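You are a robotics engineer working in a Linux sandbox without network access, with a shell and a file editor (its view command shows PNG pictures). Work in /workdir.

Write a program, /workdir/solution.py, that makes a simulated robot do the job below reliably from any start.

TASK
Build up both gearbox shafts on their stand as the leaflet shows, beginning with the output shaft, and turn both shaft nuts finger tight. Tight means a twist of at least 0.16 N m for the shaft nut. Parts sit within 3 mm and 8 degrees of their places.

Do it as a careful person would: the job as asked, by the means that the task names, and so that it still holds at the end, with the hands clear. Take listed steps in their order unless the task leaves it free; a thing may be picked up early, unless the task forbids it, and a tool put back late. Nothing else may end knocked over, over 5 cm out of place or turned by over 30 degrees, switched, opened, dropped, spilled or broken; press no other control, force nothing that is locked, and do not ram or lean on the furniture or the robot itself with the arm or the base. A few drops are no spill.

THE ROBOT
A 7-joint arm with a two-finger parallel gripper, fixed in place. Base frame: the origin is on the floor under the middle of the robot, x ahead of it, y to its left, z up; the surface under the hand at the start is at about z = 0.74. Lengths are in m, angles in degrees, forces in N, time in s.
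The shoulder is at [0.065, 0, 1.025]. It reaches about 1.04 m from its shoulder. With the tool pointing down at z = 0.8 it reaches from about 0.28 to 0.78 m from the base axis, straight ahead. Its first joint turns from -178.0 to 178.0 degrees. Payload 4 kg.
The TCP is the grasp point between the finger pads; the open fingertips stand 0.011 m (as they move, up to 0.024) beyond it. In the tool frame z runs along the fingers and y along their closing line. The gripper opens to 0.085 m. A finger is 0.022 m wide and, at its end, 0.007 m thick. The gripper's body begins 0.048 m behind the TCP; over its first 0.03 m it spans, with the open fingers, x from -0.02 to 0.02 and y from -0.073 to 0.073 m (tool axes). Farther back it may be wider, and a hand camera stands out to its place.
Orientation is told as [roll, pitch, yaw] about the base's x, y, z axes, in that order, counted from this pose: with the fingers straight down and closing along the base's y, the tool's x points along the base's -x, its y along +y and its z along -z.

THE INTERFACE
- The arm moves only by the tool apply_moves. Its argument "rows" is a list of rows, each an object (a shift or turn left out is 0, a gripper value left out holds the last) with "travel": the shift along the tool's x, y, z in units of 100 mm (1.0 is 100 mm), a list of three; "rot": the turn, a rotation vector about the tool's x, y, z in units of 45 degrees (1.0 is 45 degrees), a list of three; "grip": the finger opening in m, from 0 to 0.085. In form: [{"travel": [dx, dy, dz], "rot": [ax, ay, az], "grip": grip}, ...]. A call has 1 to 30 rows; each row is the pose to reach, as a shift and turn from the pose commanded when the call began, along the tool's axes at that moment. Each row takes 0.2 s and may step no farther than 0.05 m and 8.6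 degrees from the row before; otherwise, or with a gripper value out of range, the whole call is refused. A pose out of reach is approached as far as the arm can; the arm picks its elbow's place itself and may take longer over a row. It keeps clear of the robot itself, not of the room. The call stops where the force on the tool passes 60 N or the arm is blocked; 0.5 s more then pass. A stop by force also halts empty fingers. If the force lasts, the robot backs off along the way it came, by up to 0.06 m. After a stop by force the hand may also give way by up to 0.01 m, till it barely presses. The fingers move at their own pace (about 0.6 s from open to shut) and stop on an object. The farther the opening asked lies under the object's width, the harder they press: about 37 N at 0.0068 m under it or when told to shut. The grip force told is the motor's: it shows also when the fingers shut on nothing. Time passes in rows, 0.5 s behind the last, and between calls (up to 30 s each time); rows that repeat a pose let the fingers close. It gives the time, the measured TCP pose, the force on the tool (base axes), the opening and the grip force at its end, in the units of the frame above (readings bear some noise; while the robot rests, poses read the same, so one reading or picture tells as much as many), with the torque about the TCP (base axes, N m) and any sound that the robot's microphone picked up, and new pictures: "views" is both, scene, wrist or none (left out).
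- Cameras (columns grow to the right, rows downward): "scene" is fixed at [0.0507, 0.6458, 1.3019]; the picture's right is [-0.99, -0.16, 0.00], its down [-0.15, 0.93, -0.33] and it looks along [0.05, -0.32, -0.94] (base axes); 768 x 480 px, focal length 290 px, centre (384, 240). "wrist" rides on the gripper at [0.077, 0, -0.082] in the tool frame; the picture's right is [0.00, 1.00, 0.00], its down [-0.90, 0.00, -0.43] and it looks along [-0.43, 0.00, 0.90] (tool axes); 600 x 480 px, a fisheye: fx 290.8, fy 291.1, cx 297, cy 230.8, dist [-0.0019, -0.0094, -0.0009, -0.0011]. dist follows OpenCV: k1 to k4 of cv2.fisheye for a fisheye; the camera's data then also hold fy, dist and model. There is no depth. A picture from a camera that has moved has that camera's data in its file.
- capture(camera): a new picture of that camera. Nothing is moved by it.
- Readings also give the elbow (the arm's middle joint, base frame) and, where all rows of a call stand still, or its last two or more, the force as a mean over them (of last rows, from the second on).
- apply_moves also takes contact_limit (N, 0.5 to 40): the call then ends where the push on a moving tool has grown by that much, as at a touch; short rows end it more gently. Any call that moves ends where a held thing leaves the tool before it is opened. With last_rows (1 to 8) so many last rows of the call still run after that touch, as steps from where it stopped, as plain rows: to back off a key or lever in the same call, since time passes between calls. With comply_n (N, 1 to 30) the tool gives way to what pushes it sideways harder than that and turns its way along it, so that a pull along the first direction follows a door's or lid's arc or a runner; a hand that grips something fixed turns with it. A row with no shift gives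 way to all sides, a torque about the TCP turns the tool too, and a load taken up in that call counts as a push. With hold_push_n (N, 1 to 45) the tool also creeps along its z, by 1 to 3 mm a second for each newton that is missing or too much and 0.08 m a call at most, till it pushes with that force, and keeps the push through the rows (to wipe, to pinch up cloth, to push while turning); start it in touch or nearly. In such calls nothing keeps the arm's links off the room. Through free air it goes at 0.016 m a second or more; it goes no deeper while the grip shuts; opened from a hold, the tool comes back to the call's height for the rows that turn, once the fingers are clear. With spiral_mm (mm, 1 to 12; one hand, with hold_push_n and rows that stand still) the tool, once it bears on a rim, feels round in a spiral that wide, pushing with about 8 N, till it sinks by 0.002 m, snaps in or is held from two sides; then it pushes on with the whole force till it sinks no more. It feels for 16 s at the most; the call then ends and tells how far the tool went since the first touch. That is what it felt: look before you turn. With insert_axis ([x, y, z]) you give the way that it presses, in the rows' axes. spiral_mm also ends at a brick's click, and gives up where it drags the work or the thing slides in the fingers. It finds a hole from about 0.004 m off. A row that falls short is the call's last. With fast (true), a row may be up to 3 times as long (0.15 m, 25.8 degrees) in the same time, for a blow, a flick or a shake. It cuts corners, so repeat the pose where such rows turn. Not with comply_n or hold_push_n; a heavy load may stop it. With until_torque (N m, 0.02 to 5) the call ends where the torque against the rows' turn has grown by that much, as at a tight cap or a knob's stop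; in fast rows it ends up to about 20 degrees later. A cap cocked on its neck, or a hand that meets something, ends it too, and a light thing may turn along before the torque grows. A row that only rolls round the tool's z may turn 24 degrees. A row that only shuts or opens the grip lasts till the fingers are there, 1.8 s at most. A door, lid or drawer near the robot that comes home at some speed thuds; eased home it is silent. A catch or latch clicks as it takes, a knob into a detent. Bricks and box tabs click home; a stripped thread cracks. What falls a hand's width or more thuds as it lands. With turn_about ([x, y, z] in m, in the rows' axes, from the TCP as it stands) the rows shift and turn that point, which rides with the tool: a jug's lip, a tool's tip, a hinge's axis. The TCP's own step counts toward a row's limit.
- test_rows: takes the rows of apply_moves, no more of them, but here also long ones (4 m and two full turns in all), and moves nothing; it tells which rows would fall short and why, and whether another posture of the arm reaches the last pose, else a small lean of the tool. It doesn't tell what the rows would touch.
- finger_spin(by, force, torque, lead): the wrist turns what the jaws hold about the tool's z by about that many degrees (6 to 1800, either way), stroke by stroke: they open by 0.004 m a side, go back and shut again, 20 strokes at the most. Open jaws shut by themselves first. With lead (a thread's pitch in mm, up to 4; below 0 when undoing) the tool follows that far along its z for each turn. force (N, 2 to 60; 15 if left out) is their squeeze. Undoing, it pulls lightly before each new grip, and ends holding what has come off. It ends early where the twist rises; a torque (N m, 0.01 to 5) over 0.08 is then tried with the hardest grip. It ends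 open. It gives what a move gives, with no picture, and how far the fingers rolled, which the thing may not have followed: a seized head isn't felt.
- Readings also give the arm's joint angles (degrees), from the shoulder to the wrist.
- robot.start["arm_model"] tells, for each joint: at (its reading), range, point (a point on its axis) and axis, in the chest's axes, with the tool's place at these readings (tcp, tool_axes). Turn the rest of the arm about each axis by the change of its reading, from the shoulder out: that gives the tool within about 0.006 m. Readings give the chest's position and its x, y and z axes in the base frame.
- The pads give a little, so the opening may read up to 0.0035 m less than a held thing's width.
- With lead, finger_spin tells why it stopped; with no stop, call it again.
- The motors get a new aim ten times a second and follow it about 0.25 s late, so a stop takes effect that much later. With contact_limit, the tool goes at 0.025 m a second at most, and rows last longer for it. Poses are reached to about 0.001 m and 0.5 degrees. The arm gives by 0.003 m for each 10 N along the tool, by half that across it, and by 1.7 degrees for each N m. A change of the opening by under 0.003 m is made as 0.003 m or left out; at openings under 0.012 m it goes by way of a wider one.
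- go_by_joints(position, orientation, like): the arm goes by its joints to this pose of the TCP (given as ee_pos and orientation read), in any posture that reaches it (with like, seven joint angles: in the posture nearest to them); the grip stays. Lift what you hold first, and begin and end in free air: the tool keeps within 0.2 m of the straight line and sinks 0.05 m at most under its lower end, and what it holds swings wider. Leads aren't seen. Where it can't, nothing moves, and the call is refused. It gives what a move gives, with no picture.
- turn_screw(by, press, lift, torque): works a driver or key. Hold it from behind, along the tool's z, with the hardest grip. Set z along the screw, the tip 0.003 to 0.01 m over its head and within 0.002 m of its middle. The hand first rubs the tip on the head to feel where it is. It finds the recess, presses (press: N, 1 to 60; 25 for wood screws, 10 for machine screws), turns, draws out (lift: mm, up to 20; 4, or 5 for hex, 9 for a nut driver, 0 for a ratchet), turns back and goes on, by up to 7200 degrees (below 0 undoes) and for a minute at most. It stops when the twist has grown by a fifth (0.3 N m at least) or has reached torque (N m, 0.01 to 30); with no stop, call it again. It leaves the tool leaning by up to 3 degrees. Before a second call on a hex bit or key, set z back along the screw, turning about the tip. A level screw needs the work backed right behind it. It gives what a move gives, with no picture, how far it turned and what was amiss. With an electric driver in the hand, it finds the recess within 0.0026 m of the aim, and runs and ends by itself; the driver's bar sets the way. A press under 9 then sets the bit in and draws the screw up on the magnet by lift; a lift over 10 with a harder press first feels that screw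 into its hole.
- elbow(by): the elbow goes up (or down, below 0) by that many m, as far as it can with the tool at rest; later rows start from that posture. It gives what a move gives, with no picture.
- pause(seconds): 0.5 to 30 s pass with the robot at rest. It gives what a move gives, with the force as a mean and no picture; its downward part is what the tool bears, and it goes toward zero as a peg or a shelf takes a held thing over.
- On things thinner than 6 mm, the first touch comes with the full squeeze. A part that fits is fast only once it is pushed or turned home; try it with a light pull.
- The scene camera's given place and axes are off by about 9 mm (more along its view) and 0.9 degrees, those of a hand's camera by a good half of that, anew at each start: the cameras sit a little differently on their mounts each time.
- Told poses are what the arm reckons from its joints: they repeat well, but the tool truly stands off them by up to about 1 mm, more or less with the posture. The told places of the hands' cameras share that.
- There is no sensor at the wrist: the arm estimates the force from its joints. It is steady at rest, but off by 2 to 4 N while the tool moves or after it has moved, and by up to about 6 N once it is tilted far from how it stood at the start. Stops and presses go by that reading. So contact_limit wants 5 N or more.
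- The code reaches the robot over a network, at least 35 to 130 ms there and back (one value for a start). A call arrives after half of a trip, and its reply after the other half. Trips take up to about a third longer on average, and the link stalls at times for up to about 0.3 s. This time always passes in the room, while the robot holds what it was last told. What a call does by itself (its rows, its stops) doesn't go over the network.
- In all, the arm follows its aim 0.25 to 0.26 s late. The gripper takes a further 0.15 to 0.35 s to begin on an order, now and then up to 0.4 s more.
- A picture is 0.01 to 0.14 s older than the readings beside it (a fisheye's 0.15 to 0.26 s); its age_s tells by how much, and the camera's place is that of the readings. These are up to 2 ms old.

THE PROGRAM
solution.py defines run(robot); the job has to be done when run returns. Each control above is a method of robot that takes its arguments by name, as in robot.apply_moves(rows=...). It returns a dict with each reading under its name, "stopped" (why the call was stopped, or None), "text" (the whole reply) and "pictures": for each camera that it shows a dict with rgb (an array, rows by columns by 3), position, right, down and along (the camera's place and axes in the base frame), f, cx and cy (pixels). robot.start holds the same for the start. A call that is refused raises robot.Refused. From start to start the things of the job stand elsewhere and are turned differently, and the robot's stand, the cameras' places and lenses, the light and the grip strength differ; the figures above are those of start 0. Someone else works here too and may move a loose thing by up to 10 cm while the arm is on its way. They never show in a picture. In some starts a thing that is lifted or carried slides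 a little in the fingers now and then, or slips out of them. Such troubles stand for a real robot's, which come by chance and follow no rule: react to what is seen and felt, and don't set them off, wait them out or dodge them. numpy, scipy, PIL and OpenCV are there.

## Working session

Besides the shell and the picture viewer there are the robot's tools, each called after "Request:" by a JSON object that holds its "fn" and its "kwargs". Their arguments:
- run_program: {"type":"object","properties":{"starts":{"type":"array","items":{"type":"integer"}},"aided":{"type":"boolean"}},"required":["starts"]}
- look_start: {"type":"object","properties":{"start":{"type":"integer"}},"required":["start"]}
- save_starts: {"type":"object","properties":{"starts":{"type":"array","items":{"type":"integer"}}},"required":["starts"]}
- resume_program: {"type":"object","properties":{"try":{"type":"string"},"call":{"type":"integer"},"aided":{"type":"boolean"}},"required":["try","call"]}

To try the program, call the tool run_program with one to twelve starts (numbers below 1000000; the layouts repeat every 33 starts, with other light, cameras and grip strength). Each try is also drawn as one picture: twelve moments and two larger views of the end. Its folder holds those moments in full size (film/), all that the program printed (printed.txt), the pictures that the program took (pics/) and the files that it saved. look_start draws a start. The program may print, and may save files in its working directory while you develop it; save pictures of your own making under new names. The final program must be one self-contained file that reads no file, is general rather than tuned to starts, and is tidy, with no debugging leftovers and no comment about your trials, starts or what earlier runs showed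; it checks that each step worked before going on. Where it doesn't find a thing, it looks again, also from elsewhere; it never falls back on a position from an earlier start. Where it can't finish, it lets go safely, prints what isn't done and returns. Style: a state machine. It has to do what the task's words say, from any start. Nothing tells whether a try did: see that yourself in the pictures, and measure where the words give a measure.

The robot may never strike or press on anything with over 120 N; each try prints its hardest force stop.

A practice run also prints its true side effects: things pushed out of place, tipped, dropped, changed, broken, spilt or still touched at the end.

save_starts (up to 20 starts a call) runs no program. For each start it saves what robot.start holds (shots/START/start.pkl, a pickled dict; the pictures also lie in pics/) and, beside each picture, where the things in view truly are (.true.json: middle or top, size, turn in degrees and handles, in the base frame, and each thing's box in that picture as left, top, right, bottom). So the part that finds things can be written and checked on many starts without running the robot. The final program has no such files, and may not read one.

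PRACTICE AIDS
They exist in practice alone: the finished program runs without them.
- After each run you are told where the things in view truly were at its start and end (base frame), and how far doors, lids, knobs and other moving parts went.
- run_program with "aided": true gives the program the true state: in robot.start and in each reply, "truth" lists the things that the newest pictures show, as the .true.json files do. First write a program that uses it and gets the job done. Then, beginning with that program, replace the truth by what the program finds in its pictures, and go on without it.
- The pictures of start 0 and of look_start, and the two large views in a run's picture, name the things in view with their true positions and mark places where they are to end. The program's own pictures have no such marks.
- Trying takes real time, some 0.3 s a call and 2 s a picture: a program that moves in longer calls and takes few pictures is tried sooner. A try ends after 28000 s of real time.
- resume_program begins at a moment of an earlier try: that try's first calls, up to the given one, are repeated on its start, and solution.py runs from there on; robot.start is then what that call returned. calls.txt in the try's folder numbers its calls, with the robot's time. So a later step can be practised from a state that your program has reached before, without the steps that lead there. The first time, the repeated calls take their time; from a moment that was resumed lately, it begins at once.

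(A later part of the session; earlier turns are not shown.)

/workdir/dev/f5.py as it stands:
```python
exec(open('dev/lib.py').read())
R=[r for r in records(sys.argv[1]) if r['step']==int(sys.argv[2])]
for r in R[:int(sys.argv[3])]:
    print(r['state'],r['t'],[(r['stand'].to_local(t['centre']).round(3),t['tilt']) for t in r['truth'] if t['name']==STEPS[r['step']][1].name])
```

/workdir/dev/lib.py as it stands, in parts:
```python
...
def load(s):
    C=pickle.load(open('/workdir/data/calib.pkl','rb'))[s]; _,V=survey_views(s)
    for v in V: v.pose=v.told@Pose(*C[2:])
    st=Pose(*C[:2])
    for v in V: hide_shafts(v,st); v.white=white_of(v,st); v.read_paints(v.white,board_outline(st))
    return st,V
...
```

```bash
cd /workdir && cat src/60_planning.py
```

```text
# ---------------------------------------------------------------- planning

HAND_BALLS = ([(x, y, -0.048, 0.0007) for x in (-0.02, -0.01, 0, 0.01, 0.02) for y in (0, 0.02)]
              + [(0, y, z, 0.024) for y in (0, 0.025, 0.05) for z in (-0.072, -0.09)]
              + [(0, 0, z, 0.047) for z in (-0.125, -0.16, -0.2, -0.24)] + [(0, 0, z, 0.07) for z in (-0.29, -0.34)]
              + [(0.08, 0, -0.102, 0.032), (0.05, 0, -0.115, 0.025), (-0.042, 0, -0.1, 0.033)]
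              + [(0.06, y, -0.158, 0.034) for y in (0, 0.028)])
LEAST_ROOM = 0.0012
SKEWS = (0, 8, 16, 25, 35, 45, 60, 75, 90, 110, 128, 138, 150)  # between a held part's axis and the fingers
OVER_THE_PARTS = BOARD_Z + 0.045
BACK_OFF, LIFT, HOVER, DRAG = 0.06, 0.05, 0.02, 0.04


def hand_balls(opening):
    """Balls (x, y, z, radius) in the tool frame that stand for the hand."""
    pad, tip = opening / 2, fingertip_reach(opening)
    finger = [(x, pad + out, tip - back, 0) for x in (-0.011, 0, 0.011)
              for out, back in ((0.001, 0), (0.007, 0), (0.013, 0.015), (0.015, 0.03))]
    half = np.array(finger + [(x, pad + 0.018, tip - 0.056, 0.017) for x in (-0.007, 0.007)] + HAND_BALLS)
    return np.vstack([half, half * [1, -1, 1, 1]])


def backed_off(tool, distance):
    return tool.shifted(-tool.axis * distance)


def lifted(tool):
    return tool.shifted(unit(UP - tool.axis) * LIFT)


class Scene:
    """The stand, the parts on and round it, and the ways of the hand among them."""

    def __init__(self, stand, steps_done):
        self.stand, self.loose, self.leaflet_foot = stand, [], 0.19
        self.built = [self.seated(step) for step in range(steps_done)]

    def seated(self, step):
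        """A step's part at its place."""
        shaft, shape, foot = STEPS[step]
        return Part(shape, Pose(self.stand.to_world(SHAFT_TIPS[shaft])).at_height(BOARD_Z + foot / 1000 + shape.height / 2))

    def note_loose(self, seen, remembered=()):
        """Keeps the plainest parts of each kind, as many as are still to be fitted; what is just seen counts double."""
        self.loose = []
        for part in sorted([*seen, *remembered], key=lambda part: -part.score * (1 + (part in seen))):
            known = [other.shape for other in self.loose + self.built].count(part.shape)
            if known < [shape for _, shape, _ in STEPS].count(part.shape):
                self.loose.append(part)
                far_side = self.stand.to_local(part.pose.to_world(part.shape.hull))[:, 1].max()
                self.leaflet_foot = max(self.leaflet_foot, far_side + 0.005)

    def forget(self, part):
        self.loose = [other for other in self.loose if other is not part]

    def room(self, points, but=None):
        """How far points are from the table, board, stand, leaflet and parts."""
        local = self.stand.to_local(points)
        height = points[:, 2] - TABLE_Z
        rooms = [height, (self.leaflet_foot - local[:, 1]) * np.cos(np.radians(25)) + height * np.sin(np.radians(25))]
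        for middle, half in ((BOARD_MIDDLE, BOARD_HALF), (PLATE_MIDDLE, PLATE_HALF)):
            rooms.append(np.maximum(beyond(local, middle, half) - 0.001, local[:, 2] - middle[2]))
        for tip in SHAFT_TIPS.values():
            for radius, top in ((SHAFT_RADIUS, tip[2]), (COLLAR_RADIUS, COLLAR_TOP)):
                rooms.append(np.maximum(np.hypot(*(local - tip)[:, :2].T) - radius, local[:, 2] - top))
        for part in self.loose + self.built:
            if part is not but and np.linalg.norm(points - part.pose.pos, axis=1).min() < 0.12:
                rooms.append(part.shape.room_from(part.pose.to_local(points)))
        return np.min(rooms, 0)

    def hand_room(self, tools, opening, but=None):
        balls = hand_balls(opening)
        room = self.room(np.vstack([tool.to_world(balls[:, :3]) for tool in tools]), but)
        return (room.reshape(len(tools), -1) - balls[:, 3]).min()

    def way_room(self, tools, opening, load):
        """The least room on a way, for the hand and for a load's points in the tool frame."""
        of_load = 1.0 if load is None else self.room(np.vstack([tool.to_world(load) for tool in tools])).min()
        return min(self.hand_room(tools, opening), of_load)

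    def off_plate(self, place):
        return beyond(self.stand.to_local(place), PLATE_MIDDLE, PLATE_HALF)

    def home(self, roll=0.0):
        return tool_pose(SHOULDER + unit((self.stand.pos - SHOULDER) * [1, 1, 0]) * 0.45, -UP, roll)

    def route(self, start, goal, opening, load=None):
        """Poses by which the hand and its load get clear from start to goal.

        A load is kept low over the board till something is in its way or it is beside the plate.
        """
        def room(tools):
            return self.way_room(tools, opening, load)

        def can_stay_low(tool):
            return load is not None and self.off_plate(tool.pos) > 0.04 and in_reach(tool) and room([tool]) > 0.008

        level = [tool.at_height(start.pos[2]) for tool in path_through([start, goal], 0.02)]
        low = [start, *itertools.takewhile(can_stay_low, level)][-1]
        margins = np.minimum((0.015, 0.004), room([low, goal]) - 0.002)
        for needed, inward, height in itertools.product(margins, (0, 0.07, 0.18, 0.35, 0.65, 1), (0.11, 0.17, 0.2, 0.235, 0.3)):
            ends = [blend(end.shifted(UP * max(0, TABLE_Z + height - end.pos[2])), self.home(roll_of(end) * 0.7), inward)
                    for end in (low, goal)]
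            path, stops = path_through([low, *ends, goal], 0.02), [start, low, *ends, goal]
            if room(path) > needed and all(in_reach(tool, slack=True) for tool in path):
                return [stop for last, stop in zip(stops, stops[1:-1])
                        if min(stop.gap_to(last)[0], stop.gap_to(goal)[0]) > 0.003] + [goal]
        return None

    def vantages(self, target, sights, like, distances):
        """Tool poses, turned much like a given one, from which the camera sees the target.

        Each sight is the target's direction from the camera: (slant toward the fingers, slant sideways).
        """
        outward = unit((target - SHOULDER) * [1, 1, 0])
        options = itertools.product(distances, (0, 12, -12, 24, -24, 36), range(-180, 180, 20))
        for distance, lean, roll in sorted(options, key=lambda option: option[0] * 600 + abs(option[1]) + abs(option[2]) / 4):
            rot = tool_pose(target, unit(outward * np.tan(np.radians(lean)) - UP), roll_of(like) + roll).rot
            tools = [Pose(target - rot @ (CAMERA_ON_TOOL + distance * unit(np.tan(np.radians([-slant, side, 45])))), rot)
                     for slant, side in sights]
            if (all(in_reach(tool) and tool.pos[2] > OVER_THE_PARTS + 0.02 for tool in tools)
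                    and self.hand_room(tools, MAX_OPENING) > 0.02):
                return tools
        return []

    def grasps(self, part):
        """The ways to take a part, best first: the tool's pose, the opening to come with, the part's pose in the tool."""
        shape, options = part.shape, []
        tops = [part.pose] + [part.pose @ Pose(rot=TOOL_DOWN)] * shape.either_way_up
        skews = sorted({side * skew for side in (1, -1) for skew in SKEWS})
        for top, way, skew in itertools.product(tops, range(0, 360, 30 if shape.hexagonal else 15), skews):
            middle = top @ Pose(UP * shape.band.mean(), turn(UP, way) @ TOOL_DOWN @ turn([0, 1, 0], skew))
            lean, on_corners = angle_between(middle.axis, -UP), shape.hexagonal and way % 60 == 0
            if lean < 56:
                cost = (abs(skew) / 30 + 0.3 * (skew != 0) + (lean / 40) ** 2 + abs(roll_of(middle)) / 400
                        + 2 * abs(middle.rot[2, 1]) + 1.5 * on_corners)
                deepest = 0.01 if abs(skew) >= 60 else min(0.008, np.ptp(shape.band) / 2 - 0.0013)
                width = 2 * shape.radius if on_corners else shape.width
                for short, aside, gap in itertools.product((0, 0.0015, 0.003, 0.005, 0.007),
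                                                           (0, 0.004, 0.007) if skew else [0], (0.018, 0.008)):
                    place = (aside * np.sign(skew), 0, deepest - short - fingertip_reach(width))
                    options.append((cost + short * 200 + aside * 120 + (gap < 0.01), top, middle, place, width, gap))
        for _, top, middle, place, width, gap in sorted(options, key=lambda option: option[0]):
            tool, opening = middle @ Pose(place), min(width + gap, MAX_OPENING)
            way_in = [backed_off(tool, distance) for distance in (0, 0.015, 0.035, BACK_OFF)]
            held = tool.inverse() @ top
            if (grip_length(shape, held) > 0.0045 and all(map(in_reach, (lifted(tool), tool, way_in[-1])))
                    and self.hand_room([tool, lifted(tool)], width, but=part) > LEAST_ROOM
                    and self.hand_room([tool], 2 * shape.radius + 0.003 if shape.hexagonal else width + 0.003) > LEAST_ROOM
                    and self.hand_room(way_in, opening) > LEAST_ROOM):
                yield tool, opening, held

    def lifting(self, shape, tool, held):
        """Poses by which a part is taken up, and where there is room, brought level and in from the board's edge."""
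        free, inner = tool.shifted(UP * 0.018), BOARD_HALF - 0.06
        local = (self.stand.to_local(tool.pos) - BOARD_MIDDLE)[:2]
        inward = self.stand.rot[:, :2] @ (np.clip(local, -inner, inner) - local)
        level = swing((tool @ held).axis, UP) if tilt_of(tool @ held) < 50 else np.eye(3)
        for share, rot in itertools.product((1, 0.5, 0), (level, np.eye(3))):
            raised = Pose(tool.pos + UP * LIFT + inward * share, rot @ tool.rot)
            way = [free] + path_through([free, raised], 0.01)
            if all(map(in_reach, way)) and self.way_room(way, shape.width, held.to_world(shape.hull)) > 0.003:
                return [free, raised]
        return [lifted(tool)]

    def dragging(self, part):
        """The poses by which the open hand sets a fingertip in a hemmed-in part's bore and drags it to more room."""
        def crowding(way):
            place = part.pose.pos + way * DRAG
            if self.room(part.pose.to_world(part.shape.hull) + way * DRAG / 2 + UP * 0.002, but=part).min() < -0.002:
                return np.inf
            off_board = beyond(self.stand.to_local(place), BOARD_MIDDLE, BOARD_HALF)
            return max(off_board, -0.05) - self.room(place + np.outer([0.03, 0.07], UP), but=part).sum()

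        ways = sorted((turn(UP, way) @ self.stand.rot[:, 0] for way in range(0, 360, 30)), key=crowding)[:4]
        finger = box_corners((-0.011, 0.011), np.add(MAX_OPENING / 2, (0.001, 0.007)), [fingertip_reach(MAX_OPENING)])
        top = part.pose.pos + UP * (part.shape.depth_below(part.pose) - 0.003)
        for lean, way, side, roll in itertools.product((25, 35, 15, 50), ways, range(0, 360, 30), range(0, 360, 15)):
            rot = turn(turn(UP, side) @ way, lean) @ turn(UP, roll) @ self.stand.rot @ TOOL_DOWN
            corners = finger @ rot.T
            tool = Pose(top + way * part.shape.bore / 2 - corners[corners[:, 2] < corners[:, 2].min() + 0.002].mean(0), rot)
            poses = [tool.shifted(way * DRAG * share + UP * rise) for share, rise in ((0, 0.012), (0, 0), (1, 0), (1, 0.012))]
            poses = [backed_off(poses[0], BACK_OFF), *poses, backed_off(poses[-1], BACK_OFF)]
            if all(map(in_reach, poses)) and self.hand_room(poses, MAX_OPENING, but=part) > LEAST_ROOM:
                return poses
        return None

    def fitting(self, shape, held, tip, seat, like):
        """The tool's poses with the held part over a shaft's tip and as far down as the hand can bring it."""
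        upright = swing(held.axis, UP)
        tools = []
        for way in range(0, 360, 10):
            rot = turn(UP, way) @ upright
            tools.append(Pose(tip + UP * shape.height / 2 - rot @ held.pos, rot))
        depths = np.arange(tip[2] - seat, min(tip[2] - seat - 0.009, 0.02), -0.001)
        for tool in sorted(tools, key=lambda tool: abs(roll_of(tool) - roll_of(like) / 2)):
            if not all(in_reach(tool.shifted(UP * rise)) for rise in (0.06, -min(depths[0], 0.08))):
                continue
            for depth in depths:
                way = [tool.shifted(-UP * share * depth) for share in (1, 0.5, 0)]
                if self.hand_room(way, release_opening(shape)) > 0.003 and in_reach(way[0]):
                    return tool.shifted(UP * HOVER), way[0]
        return None

    def putting_down(self, shape, held):
        """The tool's pose with the held part on a free place of the board, as nearly upright as the hand allows."""
        def crowding(spot):
            gaps = [np.linalg.norm(part.pose.pos - spot) - part.shape.radius for part in self.loose]
            return np.linalg.norm(spot - self.home().pos) / 20 - min(0.1, self.off_plate(spot), *gaps)

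        spots = self.stand.to_world(grid(np.linspace(-0.33, 0.33, 23), np.linspace(-0.11, 0.05, 6), 0)).reshape(-1, 3)
        leans = sorted((TOOL_DOWN @ turn([0, 1, 0], lean) for lean in range(-54, 55, 3)), key=lambda rot: -(rot @ held.axis)[2])
        for lean, spot, roll in itertools.product(leans, sorted(spots, key=crowding)[:6], (0, 45, -45, 90, -90, 135, -135)):
            rot = tool_pose(spot, -UP, roll).rot @ TOOL_DOWN @ lean
            tool = resting(shape, spot, rot @ held.rot, BOARD_Z) @ held.inverse()
            way = [tool, tool.shifted(UP * 0.04), backed_off(tool, BACK_OFF)]
            if all(map(in_reach, way)) and self.hand_room(way, release_opening(shape)) > -0.001:
                return tool
        return None


def release_opening(shape):
    return min(shape.width + 0.014, MAX_OPENING)


def grip_length(shape, held):
    """How long a stretch of the part's band lies between the pads."""
    x, _, z = held.to_world(np.linspace(*shape.band, 30)[:, None] * UP).T
    return np.ptp(shape.band) * np.mean((abs(x) < 0.011) & (z < fingertip_reach(shape.width)))
```

```bash
cd /workdir && cat src/70_job.py
```

```text
# ---------------------------------------------------------------- the job

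SQUEEZE = 0.01
NUT_PITCH_MM, NUT_TORQUE = 1.5, 0.25
NUT_ENTRY = 0.0045
SEAT_TOLERANCE = 0.003

# Places of the stand's frame to look at, each with the side that the camera is on and its distance.
STAND_SIGHTS = [((0, 0, 0.09), 0, 0.237), ((0, 0, 0.09), 180, 0.237)]
BOARD_SIGHTS = [((x, y, 0), 90, 0.33) for x, y in
                ((-0.32, -0.14), (-0.32, 0.09), (0, 0.09), (0.32, 0.09), (0.32, -0.14), (0, -0.15))]
TABLE_SIGHTS = [((x, y, 0), 90, 0.28) for x, y in
                ((-0.17, -0.12), (-0.5, -0.12), (-0.5, 0.15), (-0.17, 0.12), (0.17, 0.12), (0.5, 0.15), (0.5, -0.12), (0.17, -0.12))]


class Stuck(Exception):
    """The job can't go on."""


class Job:
    """The state machine: each state is a method that returns the next one."""

    def __init__(self, robot):
        self.robot, self.arm = robot, Arm(robot)
        self.first_bearing = bearing_of(self.arm.pose.pos - SHOULDER)
        self.mount, self.white, self.scene = Pose(), np.full(3, 100.0), None
        self.step, self.tries = 0, {}
        self.part = None   # the part of this step, as last seen outside the hand
        self.grasp = None  # how it is to be taken
        self.held = None   # its pose in the tool frame while it is in the hand

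    # ---- what the present step is about

    @property
    def shape(self):
        return STEPS[self.step][1]

    @property
    def tip(self):
        return self.scene.stand.to_world(SHAFT_TIPS[STEPS[self.step][0]])

    @property
    def seat(self):
        return BOARD_Z + STEPS[self.step][2] / 1000

    def on_shaft(self, foot):
        return Pose(self.tip * [1, 1, 0] + UP * (foot + self.shape.height / 2))

    def off_shaft(self, pose):
        return np.linalg.norm((pose.pos - self.tip)[:2])

    def count_try(self, what, limit):
        """Counts a try at something within this step and tells how many came before it."""
        self.tries[what] = self.tries.get(what, -1) + 1
        if self.tries[what] >= limit:
            raise Stuck(f"could not {what}")
        return self.tries[what]

    # ---- moving

    def holding(self):
        return self.held is not None and self.arm.opening > self.shape.width - SQUEEZE + 0.003

    def let_go(self, opening):
        self.arm.grip(opening)
        self.held = None

    def follow_route(self, goal, opening):
        load = self.held.to_world(self.shape.hull[::5]) if self.holding() else None
        route = self.scene.route(self.arm.pose, goal, opening or self.arm.opening, load)
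        return route is not None and self.arm.move(*route, grip=opening, step=0.04 if load is None else 0.03)

    def go(self, goal, opening=None):
        """Goes to a pose by a clear way, through the home posture if need be; tells whether it got there."""
        if self.follow_route(goal, opening):
            return True
        if self.held and not self.holding():
            return False
        home = self.scene.home().shifted(UP * 0.055)
        if not self.follow_route(home, None):
            if not self.arm.move(self.arm.pose.shifted(UP * 0.04), step=0.01, contact_limit=15) and not self.arm.reply["stopped"]:
                self.arm.go_by_joints(self.arm.pose.shifted(UP * 0.15))
            return False
        return self.arm.go_by_joints(home) and self.follow_route(goal, opening)

    def lower(self, height):
        """Feels its way straight down to a height; a light, circling push or else a spiral eases the part past a catch."""
        goal = self.arm.pose.at_height(height)
        for _ in range(3):
            if self.arm.move(goal, step=0.005, contact_limit=9) or not self.holding():
                return
            past = self.arm.pose.pos[2] - 0.0018
            pushed = goal.at_height(max(height, past - 0.0017))
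            self.arm.move(*[pushed.shifted(turn(UP, way)[:, 0] * 0.0015) for way in range(0, 450, 45)], pushed)
            if self.holding() and self.arm.pose.pos[2] > max(past, height + 0.005):
                self.arm.note(self.robot.apply_moves(rows=[{}] * 5, hold_push_n=8, spiral_mm=4,
                                                     insert_axis=(-UP @ self.arm.pose.rot).tolist()))
                goal = Pose(self.arm.pose.pos, goal.rot).at_height(height)
            if not self.holding() or self.arm.pose.pos[2] > past:
                return

    # ---- looking

    def picture(self):
        self.arm.note(self.robot.pause(seconds=0.5))
        view = View(self.robot.capture(camera="wrist")["pictures"]["wrist"], self.mount)
        view.hide_hand(self.arm.pose, self.arm.opening)
        return view

    def look_at(self, target, sights, like, distances):
        return [self.picture() for tool in self.scene.vantages(target, sights, like, distances) if self.go(tool, MAX_OPENING)]

    def look_round(self, sights, twist=0):
        stand, views = self.scene.stand, []
        for place, camera_side, distance in sights:
            like = Pose(stand.to_world(place), stand.rot @ turn(UP, camera_side + twist + 180) @ TOOL_DOWN)
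            views += self.look_at(like.pos, [(10, 0)], like, [distance, distance + 0.04, distance + 0.08])
        return views

    def read_paints(self, views, without_shafts=False):
        for view in views:
            if without_shafts:
                hide_shafts(view, self.scene.stand)
                for part in self.scene.built:
                    view.hide(part.pose.to_world(part.shape.hull * 1.08))
            white = white_of(view, self.scene.stand)
            self.white = self.white if white is None else white
            view.read_paints(self.white, board_outline(self.scene.stand))
        return views

    def note_parts(self, views, middle=(0, 0, 0), half=(0.55, 0.26)):
        """Replaces what is known of the loose parts in a rectangle of the stand's frame by what the views show."""
        scene, stand = self.scene, self.scene.stand
        points = grid(*(centre + np.arange(-reach, reach, 0.003) for centre, reach in zip(middle, half)), 0.013)
        found = find_parts(self.read_paints(views, without_shafts=True), stand, stand.to_world(points)) if views else []
        unchecked = [part for part in scene.loose if beyond(stand.to_local(part.pose.pos), middle, half) > -0.02
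                     or not any(view.shows_well(part) for view in views)]
        scene.note_loose(found, [part for part in unchecked if not any(map(part.overlaps, found))])
        return [part for part in found if part in scene.loose]

    def look_along_shaft(self):
        """This step's part as it sits on its shaft, or None; if it isn't plainly down, it is seen from more sides."""
        seated, topmost, views = self.on_shaft(self.seat), self.on_shaft(self.tip[2]), []
        for twist, share, nearest in ((0, 0, 0.15), (70, 0.5, 0.19), (-140, 0.3, 0.17)):
            target, like = seated.pos + share * (topmost.pos - seated.pos), self.arm.pose @ Pose(rot=turn(UP, twist))
            views += self.read_paints(self.look_at(target, [(36 - 30 * share, 0)], like, nearest + 0.04 * np.arange(4)))
            part = find_threaded_part(self.shape, seated, topmost.pos[2], views) if views else None
            if part and (len(views) > 1 or self.shape is NUT or self.is_seated(part)):
                break
        return part

    def is_seated(self, part):
        return np.linalg.norm(part.pose.pos - self.on_shaft(self.seat).pos) < SEAT_TOLERANCE and tilt_of(part.pose) < 6

    # ---- planning

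    def plan_fitting(self, held, like):
        foot = self.tip[2] - NUT_ENTRY - 0.003 if self.shape is NUT else self.seat
        return self.scene.fitting(self.shape, held, self.tip, foot, like)

    def plan_grasp(self, part):
        """A grasp from which the part can be fitted or, failing that, one by which it can be laid down better."""
        first = None
        for tool, opening, held in itertools.islice(self.scene.grasps(part), 30):
            first = first or (tool, opening, held)
            if self.plan_fitting(held, tool):
                return tool, opening, held
        return first

    # ---- the states

    def find_stand(self):
        """Finds the stand, sets the hand camera right by it, and notes the parts round it."""
        pan = (0, -45, 45, -90, 90)[self.count_try("find the stand", 5)]
        if self.scene:
            self.go(self.scene.home(), MAX_OPENING)
        self.arm.move(self.arm.pose.at_height(max(1.08, self.arm.pose.pos[2])), grip=MAX_OPENING)
        if pan:
            self.arm.go_by_joints(tool_pose(SHOULDER + turn(UP, self.first_bearing + pan) @ [0.5, 0, 0.08], -UP, 0))
        self.mount = Pose()
        stand = spot_stand([View(self.robot.capture(camera="scene")["pictures"]["scene"]), self.picture()])
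        if stand is None:
            return self.find_stand
        self.scene = Scene(stand, self.step)
        views = self.arm.go_by_joints(self.scene.home().shifted(UP * 0.055)) and self.look_round(STAND_SIGHTS + BOARD_SIGHTS)
        if not views:
            return self.find_stand
        stand, self.mount, matching = fit_stand(views, spot_stand(views) or stand)
        if matching < 0.55:
            return self.find_stand
        self.scene = Scene(stand, self.step)
        self.note_parts(views)
        return self.choose

    def survey(self):
        """Looks for the loose parts afresh, from other places each time."""
        before = self.count_try("find it", 6)
        twist = (0, 0, 70, -70, -40, 40)[before]
        if before % 2:
            self.note_parts(self.look_round(TABLE_SIGHTS, twist), half=(0.72, 0.36))
        else:
            self.note_parts(self.look_round(BOARD_SIGHTS, twist))
        return self.choose

    def choose(self):
        parts = [part for part in self.scene.loose if part.shape is self.shape]
        self.part = min(parts, key=lambda part: self.off_shaft(part.pose), default=None)
        return self.inspect if self.part else self.survey

    def inspect(self):
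        """Takes two close pictures of the part to see just how it lies now."""
        twist = (0, 0, 70, -70)[self.count_try("find a way to take it", 12) % 4]
        grasp, place = self.plan_grasp(self.part), self.part.pose.pos
        like = (grasp[0] if grasp else self.scene.home()) @ Pose(rot=turn(UP, twist))
        views = self.look_at(place, [(8, 22), (22, -18)], like, (0.17, 0.22, 0.28, 0.34))
        self.scene.forget(self.part)
        found = self.note_parts(views, self.scene.stand.to_local(place), (0.14, 0.14))
        found = [part for part in found if part.shape is self.shape]
        if not found:
            return self.survey
        self.part = min(found, key=lambda part: np.linalg.norm(part.pose.pos - place))
        if np.linalg.norm(self.part.pose.pos - place) > 0.025:
            return self.inspect
        self.grasp = self.plan_grasp(self.part)
        return self.pick if self.grasp else self.drag

    def drag(self):
        """Draws a part that the jaws can't get round to where there is more room."""
        poses = self.scene.dragging(self.part)
        if not poses or not self.go(poses[0], MAX_OPENING) or not self.arm.move(poses[1]):
            self.scene.forget(self.part)
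            return self.choose
        self.arm.move(poses[2], step=0.002, contact_limit=6)
        self.arm.move(poses[3].at_height(self.arm.pose.pos[2] - 0.0015), step=0.005, contact_limit=18)
        self.part.pose = self.part.pose.shifted((self.arm.pose.pos - poses[2].pos) * [1, 1, 0])
        raised = self.arm.pose.at_height(poses[1].pos[2])
        self.arm.move(raised, backed_off(raised, BACK_OFF), step=0.01)
        return self.inspect

    def pick(self):
        """Takes the part from where it lies, or off the shaft where it has stuck."""
        self.count_try("pick it up", 8)
        tool, opening, held = self.grasp
        threaded = self.off_shaft(self.part.pose) < SHAFT_RADIUS
        look_again = self.check_seat if threaded else self.inspect
        if not self.go(backed_off(tool, BACK_OFF), opening):
            return look_again
        if self.arm.move(tool, step=0.005, contact_limit=10):
            self.held = held
            self.arm.grip(self.shape.width - SQUEEZE)
        if not self.held or not self.shape.width < self.arm.opening + 0.004 < opening:
            self.let_go(opening)
            self.arm.move(backed_off(tool, BACK_OFF))
            return look_again
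        self.scene.forget(self.part)
        off_the_shaft = tool.shifted(self.on_shaft(self.tip[2] + HOVER).pos - self.part.pose.pos)
        self.arm.move(*([off_the_shaft] if threaded else self.scene.lifting(self.shape, tool, held)), step=0.012)
        return self.carry

    def carry(self):
        if not self.holding():
            return self.recover
        self.count_try("bring it to its shaft", 20)
        fitting = self.plan_fitting(self.held, self.grasp[0])
        if not fitting or self.tries.get("seat it", 0) >= 2 + 2 * (self.tries.get("set it down", -1) + 1):
            return self.set_down
        return self.aim if self.go(fitting[0]) and self.holding() else self.carry

    def aim(self):
        """Sees how the part sits in the fingers, now that it is over the shaft; seen edge on, it tells nothing."""
        [view], tool = self.read_paints([self.picture()]), self.arm.pose
        if not self.holding():
            return self.recover
        expected = tool @ self.held
        if abs(unit(expected.pos - view.pose.pos) @ expected.axis) < 0.3:
            return self.thread
        part = fit_held_part(self.shape, expected, tool, view, trust=0.2 if "get it on its shaft" in self.tries else 1.0)
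        if self.shape in DOG_TEETH_SIDES and part.edges < 0.5 and not teeth_agree(self.shape, part.pose, [view]):
            return self.set_down
        if part.edges < 0.3:
            return self.thread
        self.held = tool.inverse() @ part.pose
        distance, angle = part.pose.gap_to(expected)
        return self.thread if distance < 0.004 and angle < 5 and self.plan_fitting(self.held, self.grasp[0]) else self.carry

    def thread(self):
        """Lowers the part over the shaft, and keeps hold of it unless the shaft has entered it."""
        before = self.count_try("get it on its shaft", 8)
        hover, low = self.plan_fitting(self.held, self.grasp[0])
        entered = hover.pos[2] - HOVER - (NUT_ENTRY / 2 if self.shape is NUT else 0.006)
        if not self.arm.move(hover, hover.shifted(UP * (0.008 - HOVER))):
            return self.carry
        self.lower(low.pos[2])
        if not self.holding() or self.arm.pose.pos[2] < entered:
            return self.release
        self.arm.move(self.arm.pose.at_height(hover.pos[2]), step=0.015)
        return self.set_down if before % 2 else self.carry

    def release(self):
        over_the_shaft = self.arm.pose.shifted(UP * (self.on_shaft(self.tip[2] + HOVER).pos - (self.arm.pose @ self.held).pos))
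        self.let_go(release_opening(self.shape))
        self.arm.move(over_the_shaft, step=0.015)
        return self.check_seat

    def check_seat(self):
        self.count_try("seat it", 8)
        self.part = self.look_along_shaft()
        if self.part is None:
            return self.survey
        if self.shape is NUT:
            if self.part.pose.pos[2] < self.on_shaft(self.tip[2] - NUT_ENTRY / 2).pos[2]:
                return self.tighten
        elif self.is_seated(self.part):
            return self.next_step
        self.grasp = self.plan_grasp(self.part)
        return self.pick if self.grasp else self.check_seat

    def tighten(self):
        """Spins the nut down by its flats till the torque is reached, and sees that it has come down."""
        self.count_try("tighten it", 3)
        place = self.tip * [1, 1, 0] + UP * (self.part.pose.pos[2] + fingertip_reach(NUT.width) - 0.004)
        tools = [Pose(place, turn(UP, bearing_of(self.part.pose.rot[:, 0]) + way) @ TOOL_DOWN) for way in range(30, 360, 60)]
        tool, stop = min(tools, key=lambda tool: abs(roll_of(tool))), None
        if self.go(backed_off(tool, 0.03), release_opening(NUT)) and self.arm.move(tool, step=0.005, contact_limit=10):
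            for _ in range(4):
                stop = stop or self.arm.note(self.robot.finger_spin(by=1800, lead=NUT_PITCH_MM, torque=NUT_TORQUE))["stopped"]
        self.let_go(release_opening(NUT))
        self.arm.move(self.arm.pose.shifted(UP * 0.04))
        nut = self.look_along_shaft() if stop and "rose to the torque asked" in stop else None
        return self.next_step if nut and self.is_seated(nut) else self.check_seat

    def next_step(self):
        self.scene.built.append(self.scene.seated(self.step))
        self.step, self.tries = self.step + 1, {}
        return self.choose if self.step < len(STEPS) else None

    def set_down(self):
        """Lays the part on a free place of the board, to take it anew."""
        if not self.holding():
            return self.recover
        self.count_try("set it down", 8)
        tool = self.scene.putting_down(self.shape, self.held)
        if not tool or not self.go(tool.shifted(UP * 0.04)):
            return self.set_down
        self.arm.move(tool, step=0.005, contact_limit=8)
        self.part = Part(self.shape, self.arm.pose @ self.held)
        self.scene.loose.append(self.part)
        self.let_go(release_opening(self.shape))
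        self.arm.move(backed_off(self.arm.pose, BACK_OFF), step=0.01)
        return self.find_stand if self.tries.get("get it on its shaft", 0) else self.inspect

    def recover(self):
        """The part has left the fingers: it is sought on the shaft if it was over it, and then all round."""
        over_shaft = self.off_shaft(self.arm.pose @ self.held) < 0.05
        self.let_go(release_opening(self.shape))
        self.arm.note(self.robot.pause(seconds=2))
        return self.check_seat if over_shaft else self.survey

    def clear_hands(self):
        """Lays down what is still held and takes the hand away from the work."""
        with contextlib.suppress(Stuck, self.robot.Refused):
            self.tries = {}
            while self.holding():
                self.set_down()
            if self.scene:
                self.go(self.scene.home(), MAX_OPENING)


def run(robot):
    job = Job(robot)
    state = job.find_stand
    try:
        while state:
            state = state()
        print("Both shafts are built up and their nuts are tight.")
    except (Stuck, robot.Refused) as trouble:
        print(f"Stopped at the {job.shape.name}: {trouble}.")
        print("Not done:", ", ".join(f"{shape.name} ({shaft} shaft)" for shaft, shape, _ in STEPS[job.step:]))
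    job.clear_hands()
```

```bash
cd /workdir && python dev/f5.py 020_start42 2 14 | cut -c1-170 | head -24; python dev/f5.py 020_start43 2 14 | cut -c1-170 | head -24; cat dev/drop.py; cat dev/topple.py; cat dev/f6.py; cat dev/lib.py
```

```text
inspect 250.9 [(array([-0.192,  0.102,  0.018]), 0)]
inspect 253.7 [(array([-0.192,  0.102,  0.018]), 0)]
check_seat 275.2 [(array([-0.158,  0.045,  0.018]), 180)]
check_seat 279.7 [(array([-0.158,  0.045,  0.018]), 180)]
check_seat 286.5 [(array([-0.158,  0.045,  0.018]), 180)]
survey 291.8 [(array([-0.158,  0.045,  0.018]), 180)]
survey 295.4 [(array([-0.158,  0.045,  0.018]), 180)]
survey 299.1 [(array([-0.158,  0.045,  0.018]), 180)]
survey 302.6 [(array([-0.158,  0.045,  0.018]), 180)]
survey 306.2 [(array([-0.158,  0.045,  0.018]), 180)]
survey 309.9 [(array([-0.158,  0.045,  0.018]), 180)]
inspect 328.0 [(array([-0.158,  0.045,  0.018]), 180)]
inspect 332.0 [(array([-0.158,  0.045,  0.018]), 180)]
inspect 355.1 [(array([-0.158,  0.044,  0.018]), 180)]
inspect 342.2 [(array([-0.22 ,  0.087,  0.018]), 0)]
inspect 345.0 [(array([-0.22 ,  0.087,  0.018]), 0)]
check_seat 365.9 [(array([-0.152,  0.037,  0.018]), 180)]
check_seat 370.0 [(array([-0.152,  0.037,  0.018]), 180)]
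check_seat 376.8 [(array([-0.152,  0.037,  0.018]), 180)]
survey 383.5 [(array([-0.152,  0.037,  0.018]), 180)]
survey 386.8 [(array([-0.152,  0.037,  0.018]), 180)]
survey 390.1 [(array([-0.152,  0.037,  0.018]), 180)]
survey 394.1 [(array([-0.152,  0.037,  0.018]), 180)]
survey 397.5 [(array([-0.152,  0.037,  0.018]), 180)]
survey 400.9 [(array([-0.152,  0.037,  0.018]), 180)]
inspect 420.9 [(array([-0.152,  0.037,  0.018]), 180)]
inspect 423.8 [(array([-0.152,  0.037,  0.018]), 180)]
inspect 443.8 [(array([-0.152,  0.037,  0.018]), 180)]


# ======== practice only: opens the fingers once in each step's carry, to try out the recovery
_rng = None; _done = set()
def inject(r, n, k):
    global _rng
    job = _J.get('job')
    if n == 'apply_moves' and _J.get('state') == 'carry' and job.step not in _done and len(k['rows']) > 4:
        _rng = _rng or np.random.default_rng(int(abs(job.scene.stand.pos[0]) * 1e7))
        _done.add(job.step); i = int(_rng.integers(1, len(k['rows']) - 1)); w = job.shape.width
        rows = [dict(x) for x in k['rows'][:i + 3]]
        for x in rows[i:]: x['grip'] = min(w + 0.008, .085)
        r.apply_moves(rows=rows)
        return r.apply_moves(rows=[{'grip': w - SQUEEZE}] * 2)
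    return getattr(r, n)(**k)


# ======== practice only: lays each part on its side (gears: also upside down) before its step, to try out the recovery
_rng = None; _done = set(); _pick = Job.pick
def _topple(self):
    global _rng
    if self.step in _done or self.shape in (BAULK_RING, BUSH): return _pick(self)
    _rng = _rng or np.random.default_rng(int(abs(self.scene.stand.pos[0]) * 1e7)); _done.add(self.step); sc = self.scene; shape = self.shape
    flip = shape in DOG_TEETH_SIDES and _rng.random() < 0.6
    global SKEWS
    keep = SKEWS; SKEWS = (52, 60, 75) if flip else (45, 52, 60, 75); G = list(itertools.islice(sc.grasps(self.part), 20))
    if not G: SKEWS = (35, 45); G = list(itertools.islice(sc.grasps(self.part), 20))
    SKEWS = keep
    if not G: return _pick(self)
    self.grasp = max(G, key=lambda g: round(angle_between(g[2].axis, -UP))) if flip else G[0]
    nxt = _pick(self)
    if not self.holding(): return nxt
    held = self.held
    leans = sorted((TOOL_DOWN @ turn([0, 1, 0], lean) for lean in range(-80, 81, 2)), key=lambda rot: (rot @ held.axis)[2] if flip else abs((rot @ held.axis)[2]))[:20 if flip else 6]
    spots = [s for s in _rng.permutation(sc.stand.to_world(grid(np.linspace(-0.36, 0.36, 25), np.linspace(-0.12, 0.08, 6), 0)).reshape(-1, 3))
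             if min(sc.off_plate(s), *[np.linalg.norm(p.pose.pos - s) - p.shape.radius for p in sc.loose], 1) > shape.radius + (.03 if flip else .01)][:25]
    for lean, spot, roll in itertools.product(leans, spots, _rng.permutation(np.arange(-150, 151, 30))):
        rot = tool_pose(spot, -UP, roll).rot @ TOOL_DOWN @ lean
        tool = resting(shape, spot, rot @ held.rot, BOARD_Z + 0.001) @ held.inverse()
        way = [tool, tool.shifted(UP * 0.04), backed_off(tool, BACK_OFF)]
        if all(map(in_reach, way)) and sc.hand_room(way, release_opening(shape)) > 0.001 and self.go(way[1]):
            self.arm.move(tool, step=0.005, contact_limit=8); log('   * toppled', shape.name, flip, sc.stand.to_local(spot), round(tilt_of(tool @ held)))
            self.let_go(release_opening(shape)); self.arm.move(backed_off(self.arm.pose, BACK_OFF), step=0.01)
            return self.survey
        if not self.holding(): break
    return nxt
Job.pick = _topple
exec(open('dev/lib.py').read())
R=[r for r in records(sys.argv[1]) if float(sys.argv[2])<=r['t']<=float(sys.argv[3])]
T=[cv2.putText(view_of(r,False).rgb,'%s %d %.0f'%(r['state'],r['step'],r['t']),(5,15),0,.5,(255,255,0)) for r in R[:6]]
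sheet(T,min(3,len(T)))
import os; os.environ["OMP_NUM_THREADS"]=os.environ["OPENBLAS_NUM_THREADS"]="1"
import glob,sys,pickle,json,time,os
for f in sorted(glob.glob('/workdir/'+os.environ.get('SRC','src')+'/*.py')): exec(compile(open(f).read(),f,'exec'))
np.set_printoptions(suppress=True,linewidth=200,precision=4)
def start_of(s): return pickle.load(open(f'/workdir/shots/{s}/start.pkl','rb'))
def start_views(s):
    d=start_of(s); t0=Pose(d['ee_pos'],Rotation.from_euler('xyz',d['orientation'],degrees=True).as_matrix()@TOOL_DOWN)
    w=View(d['pictures']['wrist']); w.hide_hand(t0,.085)
    return [View(d['pictures']['scene']),w],w.told.inverse()@t0
def survey_views(s):
    sv,c2t=start_views(s)
    V=[View(p) for p in pickle.load(open(f'/workdir/data/survey_{s}.pkl','rb'))]
    for v in V: v.hide_hand(v.told@c2t,0.085)
    return sv,V
SURVEYS=[0,1,4,6,9,13,17,21,30,31]
def load(s):
    C=pickle.load(open('/workdir/data/calib.pkl','rb'))[s]; _,V=survey_views(s)
    for v in V: v.pose=v.told@Pose(*C[2:])
    st=Pose(*C[:2])
    for v in V: hide_shafts(v,st); v.white=white_of(v,st); v.read_paints(v.white,board_outline(st))
    return st,V
def truth(s,st):
    out=[]
    for t in json.load(open(f'/workdir/shots/{s%33}/pics/000_scene.true.json'))['things']:
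        u,v,_=st.to_local(t['centre']); v+=.03
        d=np.array([np.sign(u),0,0]) if abs(u)-.419>abs(v)-.159 else np.array([0,np.sign(v),0])
        out.append((t['name'],Pose(t['centre'],turn(np.cross(UP,st.rot@d),t['tilt'])),t['tilt']))
    return out
def crop(v,pos,parts=(),n=160,size=0.1,label=''):
    c=v.project(pos); k=size*290/np.linalg.norm(v.pose.pos-pos)/n
    im=cv2.warpAffine(v.rgb,np.float32([[k,0,c[0]-n/2*k],[0,k,c[1]-n/2*k]]),(n,n),flags=cv2.INTER_CUBIC|cv2.WARP_INVERSE_MAP)
    for (sh,p),col in zip(parts,[(0,255,255),(255,0,255),(255,255,255)]):
        for q in (v.project(p.to_world(sh.edges_seen(p.to_local(v.pose.pos))[0]))-c)/k+n/2: cv2.circle(im,(int(q[0]*16),int(q[1]*16)),10,col,-1,cv2.LINE_AA,4)
    cv2.putText(im,label,(2,12),0,.4,(255,255,255)); return im
def sheet(tiles,cols,f='m.png'):
    tiles=tiles+[tiles[0]*0]*(-len(tiles)%cols)
    cv2.imwrite('/workdir/pics/'+f,np.vstack([np.hstack(tiles[i:i+cols]) for i in range(0,len(tiles),cols)])[:,:,::-1])
SH={s.name:s for s in SHAPES}
short=lambda n:{'ball':'brg','needle':'bush','shaft':'nut','synchro':'hub'}.get(n.split()[0],n.split()[0])
def records(name):
    f=open(name if '/' in name else f'/workdir/data/runs/{name}.pkl','rb'); out=[]
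    while True:
        try: r=pickle.load(f)
        except (EOFError,pickle.UnpicklingError): break
        for k in ('tool','mount','held','stand','part'): r[k]=r[k] and Pose(*r[k])
        r['run']=os.path.basename(name).replace('.pkl','').replace('start',''); out.append(r)
    cal=[r for r in out if r['state']!='find_stand']
    for r in out:
        if cal and r['state']=='find_stand': r['mount']=cal[0]['mount']; r['stand']=cal[0]['stand']
    return out
RUNS=lambda pat='*':sorted(glob.glob(f'/workdir/data/runs/{pat}.pkl'))
def built_of(r):
    return [Part(sh,Pose(r['stand'].to_world(SHAFT_TIPS[sf]*[1,1,0]+UP*(z/1000+sh.height/2)))) for sf,sh,z in STEPS[:r['step']]]
def view_of(r,paints=True):
    p=dict(r['pic']); p['rgb']=cv2.imdecode(p['rgb'],1); v=View(p,r['mount']); v.hide_hand(r['tool'],r['opening'])
    if r['state'] in('inspect','survey','find_stand'):
        hide_shafts(v,r['stand'])
        for b in built_of(r): v.hide(b.pose.to_world(b.shape.hull*1.08))
    w=white_of(v,r['stand']); v.white=r['white'] if w is None else w
    if paints: v.read_paints(v.white,board_outline(r['stand']))
    return v
def true_of(r,pos,name=None):
    T=[t for t in r['truth'] or [] if t['name']==(name or STEPS[r['step']][1].name) and np.linalg.norm(t['centre']-pos)<.02]
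    return min(T,key=lambda t:np.linalg.norm(t['centre']-pos)) if T else None
def expected(r):
    sf,sh,z=STEPS[r['step']]
    if r['state']=='inspect': return r['part']
    if r['held']: return r['tool']@r['held']
    return Pose(r['stand'].to_world(SHAFT_TIPS[sf]*[1,1,0]+UP*(z/1000+sh.height/2)))
```

```bash
cd /workdir && python - <<'E'
import json
for t in json.load(open('shots/0/pics/000_scene.true.json'))['things']:
    if 'gear' in t['name']: print(t)
E
cat dev/logger.py; cat dev/sum.py; grep -n "" data/runs/020_start40.log | grep -i -E "survey|missing|step" | head -60 | cut -c1-150
```

```text
{'name': 'green ringed gear', 'centre': [0.287, 0.596, 0.77], 'size': [0.084, 0.084, 0.036], 'yaw': -44.0, 'tilt': 0, 'foot_top_z': [0.752, 0.788], 'box': [230, 276, 281, 325]}
{'name': 'orange ringed gear', 'centre': [0.167, 0.758, 0.77], 'size': [0.074, 0.074, 0.036], 'yaw': -149.0, 'tilt': 0, 'foot_top_z': [0.752, 0.788], 'box': [272, 388, 322, 444]}


# ======== development logger (not part of the final program)
import pickle, time, traceback
_L = open('log.txt', 'w'); _P = open('views.pkl', 'wb'); _J = {}
np.set_printoptions(suppress=True, linewidth=200, precision=4)
def log(*a):
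    print(*a, file=_L, flush=True)
class _Spy:
    def __init__(s, r): s._r = r
    def __getattr__(s, n):
        f = getattr(s._r, n)
        if n in ('start', 'Refused'): return f
        def g(**k):
            d = inject(s._r, n, k) if 'inject' in globals() else f(**k)
            if n == 'capture': _J['pic'] = d
            elif d.get('stopped') or 'out of reach' in d['text'] or n in ('finger_spin', 'go_by_joints') or 'hold_push_n' in k or 'heard' in d:
                extra = {x: d[x] for x in d if x not in ('text','pictures','truth','time_s','ee_pos','orientation','contact_force','moment','grip_width','grip_force','joint angles','elbow','chest position','chest axes','stopped','mean force','stops so far') and 'allow' not in x and not x.startswith('row')}
                log('   *', _J.get('state'), n, ','.join(x for x in k if x not in ('rows', 'position', 'orientation', 'like', 'by', 'lead')), 't', d['time_s'], 'z', d['ee_pos'][2], 'F', d['contact_force'], 'w', d['grip_width'], (d['stopped'] or '').replace('the held thing left the tool; the commanded pose is now the measured one', 'SLIP').replace('the force on the tool changed by as much as', 'changed by')[:60], extra or '', d['joint angles'] if 'blocked' in (d['stopped'] or '') or 'out of reach' in d['text'] else '')
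            return d
        return g
def _near(name, pos):
    T = [t for t in _J.get('pic', {}).get('truth', []) if t['name'] == name]
    return min(T, key=lambda t: np.linalg.norm(t['centre'] - pos)) if T else None
def _wrap(name):
    f = getattr(Job, name)
    def g(self):
        _J['state'] = name; _J['msg'] = ''; _J['job'] = self; t = time.process_time(); step = self.step; shape = self.shape
        nxt = f(self); msg = _J['msg']
        if name == 'inspect' and self.grasp and nxt.__name__ == 'pick':
            tool, op, h = self.grasp; p = self.part
            msg = '%s tilt %.0f s%.1f c%.2f e%.2f skew %.0f lean %.0f roll %.0f grip %.1f' % (p.pose.pos, tilt_of(p.pose), p.score, p.colours, p.edges, angle_between(h.axis, -UP), angle_between(tool.axis, -UP), roll_of(tool), grip_length(shape, h) * 1e3)
        if name == 'pick': msg = 'dw %.1f' % ((self.arm.opening - shape.width) * 1e3)
        if name == 'recover': msg = 'at %s' % self.scene.stand.to_local(self.arm.pose.pos)
        if name in ('find_stand', 'survey') and self.scene: msg = 'missing %d' % (18 - len(self.scene.loose) - self.step)
        log('%2d %-10s %-6s t%.0f j3 %.0f' % (step, name, shape.name[:6], self.arm.reply['time_s'], self.arm.joints[2]), msg + (' FLIP' if self.arm.joints[5] < -15 else ''), '->', nxt and nxt.__name__)
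        return nxt
    g.__name__ = name; setattr(Job, name, g)
for _n in ('find_stand', 'survey', 'inspect', 'pick', 'carry', 'aim', 'thread', 'release', 'check_seat', 'tighten', 'recover', 'set_down', 'drag'):
    if hasattr(Job, _n): _wrap(_n)
_fh = fit_held_part
def fit_held_part(shape, expected, tool, view, **k):
    p = _fh(shape, expected, tool, view, **k); h, held = tool.inverse() @ p.pose, tool.inverse() @ expected; T = _near(shape.name, p.pose.pos)
    _J['msg'] = 'moved %.1f %.0f fit %s c%.2f e%.2f' % (p.pose.gap_to(expected)[0] * 1e3, p.pose.gap_to(expected)[1], ((h.pos - held.pos) * 1e3).round(1), p.colours, p.edges)
    if T: _J['msg'] += ' true %s tilt %s' % (((tool.to_local(T['centre']) - held.pos) * 1e3).round(1), T['tilt'])
    return p
_ft = find_threaded_part
def find_threaded_part(shape, lowest, *a, **k):
    p = _ft(shape, lowest, *a, **k); T = _near(shape.name, lowest.pos)
    _J['msg'] += ' off %s tilt %.0f c%.2f e%.2f' % (((p.pose.pos - lowest.pos) * 1e3).round(1), tilt_of(p.pose), p.colours, p.edges) if p else ' UNSEEN'
    if T: _J['msg'] += ' true %s %s' % (((T['centre'] - lowest.pos) * 1e3).round(1), T['tilt'])
    return p
_picture = Job.picture
def _pic(self):
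    v = _picture(self); d = _J['pic']; p = dict(d['pictures']['wrist']); p['rgb'] = cv2.imencode('.jpg', np.asarray(p['rgb'], np.uint8), [cv2.IMWRITE_JPEG_QUALITY, 98, cv2.IMWRITE_JPEG_SAMPLING_FACTOR, cv2.IMWRITE_JPEG_SAMPLING_FACTOR_444])[1]
    P = lambda x: x and (x.pos, x.rot); _J['tool'] = self.arm.pose
    pickle.dump(dict(pic=p, truth=d.get('truth'), state=_J.get('state'), step=self.step, tool=P(self.arm.pose), opening=self.arm.opening, mount=P(self.mount), held=P(self.held), t=self.arm.reply['time_s'],
                     stand=self.scene and P(self.scene.stand), part=self.part and P(self.part.pose), white=self.white,
                     loose=self.scene and [(c.shape.name, *P(c.pose), c.score) for c in self.scene.loose]), _P); _P.flush()
    return v
Job.picture = _pic
_run = run
def run(robot):
    cv2.setNumThreads(1)
    try: _run(_Spy(robot))
    except Exception:
        log(traceback.format_exc()); print(traceback.format_exc()[-400:])
    log('cpu', time.process_time())
# keeps the logs and views of a run number and prints only what was out of the ordinary
import sys,glob,re,shutil,os
usual={('find_stand','choose'),('inspect','pick'),('pick','carry'),('carry','aim'),('aim','thread'),('thread','release'),('release','check_seat'),('check_seat','next_step'),('check_seat','tighten'),('tighten','next_step'),('carry','carry'),('carry','recover'),('recover','survey'),('survey','choose'),('recover','check_seat')}
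for d in sorted(glob.glob(f'/workdir/runs/{sys.argv[1]}*')):
    n=os.path.basename(d)
    for a,b in (('views.pkl','pkl'),('log.txt','log')):
        if os.path.exists(f'{d}/{a}'): shutil.copy(f'{d}/{a}',f'/workdir/data/runs/{n}.{b}')
    L=open(f'/workdir/data/runs/{n}.log').read().splitlines(); out=[]; j=0; t=0; prev=''
    for l in L:
        m=re.match(r'\s*(\d+) (\w+) .* t(\d+) j3 (\S+) (.*)-> (\w+)',l); show=True
        if m:
            j=max(j,abs(int(m[4]))); t=m[3]; e=re.search(r' e(0\.\d+)',l); mv=re.search(r'moved (\S+) (\S+)',l); dw=re.search(r'dw (\S+)',l)
            show=(m[2],m[6]) not in usual and not (m[6]=='survey' and m[2]=='check_seat' and prev=='recover') or 'FLIP' in l and m[2] in('check_seat','inspect') or 'UNSEEN' in l and m[6]!='survey' or m[2]=='inspect' and re.search(r'tilt (1\d\d|[4-9]\d) ',l) and 'needle' not in l or e and float(e[1])<.4 or mv and (float(mv[1])>2.5 or float(mv[2])>4) or dw and not (-2.6<float(dw[1])<1 or float(dw[1])<-8) or re.search('missing [1-9]',l); prev=m[2]
        elif 'finger_spin' in l and ('torque asked' in l or 'stopped' not in l and 'twist' not in l) and 'heard' not in l or l.startswith('cpu') or 'find_stand go_by' in l: show=False
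        elif 'thread apply_moves contact_limit' in l and 'changed by' in l and 'heard' not in l and not sys.argv[2:]: show=False
        elif 'held thing left' in l or 'SLIP' in l or re.match(r".* w [\d.]+ +\{'heard': '(thud,? ?)+'\} *$",l): show=False
        if show: out.append(re.sub(r' j3 \S+','',re.sub(r' +',' ',l)).replace('stopped in ','').replace('apply_moves','').replace('the force on the tool changed by as much as was asked','touch')[:190])
    print('==',n,'t',t,'j3',j,'drops',sum(' recover ' in l and '*' not in l for l in L),'surveys',sum(' survey ' in l and '*' not in l for l in L),'touches',sum('thread apply_moves contact_limit' in l for l in L),L[-1][:8]); print('\n'.join(out[:int(os.environ.get('N',16))]),end='\n' if out else '')
2: 0 find_stand ball b t42 j3 -20 missing 0 -> choose
8: 0 check_seat ball b t100 j3 -39  UNSEEN true [20.8 40.7 -7.5] 9 UNSEEN true [20.8 40.7 -7.5] 9 UNSEEN true [20.8 40.7 -7.5] 9 -> survey
9: 0 survey     ball b t125 j3 -34 missing 0 -> choose
18: 0 check_seat ball b t183 j3 -31  off [0.  0.1 0.3] tilt 0 c1.98 e0.58 true [ 0.8 -0.3 -0.5] 0 -> next_step
23: 1 recover    needle t207 j3 -46 at [-0.0786 -0.1294  0.1949] -> survey
24: 1 survey     needle t230 j3 -51 missing 0 -> choose
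31: 1 check_seat needle t277 j3 -39  off [ 0.2 -0.1 -1.1] tilt 1 c1.41 e0.46 true [ 0.8 -0.3  0. ] 0 -> next_step
37: 2 check_seat green  t316 j3 -60  UNSEEN true [-32.2  94.7 -34.8] 6 UNSEEN true [-32.2  94.7 -34.8] 6 UNSEEN true [-32.2  94.7 -34.8] 6 -> survey
38: 2 survey     green  t339 j3 -57 missing 0 -> choose
45: 2 check_seat green  t386 j3 -44  off [-0.  -0.   0.4] tilt 0 c2.04 e0.51 true [-0.2 -0.3  0.2] 0 -> next_step
51: 3 check_seat baulk  t424 j3 -63  UNSEEN true [-77.2  41.7 -68.4] 0 UNSEEN true [-77.2  41.7 -68.4] 0 UNSEEN true [-77.2  41.7 -68.4] 0 -> survey
52: 3 survey     baulk  t448 j3 -59 missing 0 -> choose
59: 3 check_seat baulk  t495 j3 -52  off [-0.   0.1  0.8] tilt 1 c1.89 e0.55 true [-0.2 -0.3 -0.4] 0 -> next_step
64: 4 recover    synchr t521 j3 -56 at [-0.0126  0.0587  0.1759] -> survey
65: 4 survey     synchr t542 j3 -61 missing 0 -> choose
72: 4 check_seat synchr t586 j3 -48  off [ 0.2 -0.3  0.5] tilt 0 c2.37 e0.57 true [ 0.8 -0.3  0.3] 0 -> next_step
77: 5 recover    baulk  t610 j3 -49 at [-0.1844 -0.0635  0.0718] -> survey
78: 5 survey     baulk  t632 j3 -62 missing 0 -> choose
85: 5 check_seat baulk  t674 j3 -48  off [ 0.  -0.  -0.5] tilt 0 c2.39 e0.55 true [-0.2  0.7  0.1] 0 -> next_step
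90: 6 recover    needle t702 j3 -45 at [-0.1618 -0.0396  0.1186] -> survey
91: 6 survey     needle t723 j3 -59 missing 0 -> choose
98: 6 check_seat needle t768 j3 -50  off [ 0.3 -0.2  0.4] tilt 1 c2.06 e0.55 true [ 0.8 -0.3 -0.5] 180 -> next_step
104: 7 check_seat orange t805 j3 -67  UNSEEN true [-64.2 172.7 -97.4] 0 UNSEEN true [-64.2 172.7 -97.4] 0 UNSEEN true [-64.2 172.7 -97.4] 0 -> survey
105: 7 survey     orange t827 j3 -60 missing 0 -> choose
112: 7 check_seat orange t867 j3 -49  off [ 0.1  0.1 -0.3] tilt 0 c2.17 e0.61 true [-0.2  0.7 -0.4] 0 -> next_step
118: 8 check_seat ball b t903 j3 -66  UNSEEN true [  -0.2   -0.3 -112. ] 0 UNSEEN true [  -0.2   -0.3 -112. ] 0 UNSEEN true [  -0.2   -0.3 -112. ] 0 -
119: 8 survey     ball b t924 j3 -58 missing 0 -> choose
126: 8 check_seat ball b t968 j3 -58  off [0.2 0.  0.6] tilt 0 c1.72 e0.53 true [-0.2 -0.3 -0. ] 0 -> next_step
132: 9 check_seat shaft  t1006 j3 -61  UNSEEN UNSEEN UNSEEN -> survey
133: 9 survey     shaft  t1030 j3 -54 missing 0 -> choose
143: 9 tighten    shaft  t1203 j3 16  off [-0.1  0.   0.4] tilt 0 c2.43 e0.52 -> next_step
149:10 check_seat ball b t1244 j3 -22  UNSEEN true [ 20.7 -37.2  -7.5] 18 UNSEEN true [ 20.7 -37.2  -7.5] 18 UNSEEN true [ 20.7 -37.2  -7.5] 18 -> sur
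150:10 survey     ball b t1268 j3 -24 missing 1 -> choose
169:10 find_stand ball b t1419 j3 -20 missing 1 -> choose
189:10 find_stand ball b t1578 j3 -20 missing 1 -> choose
```

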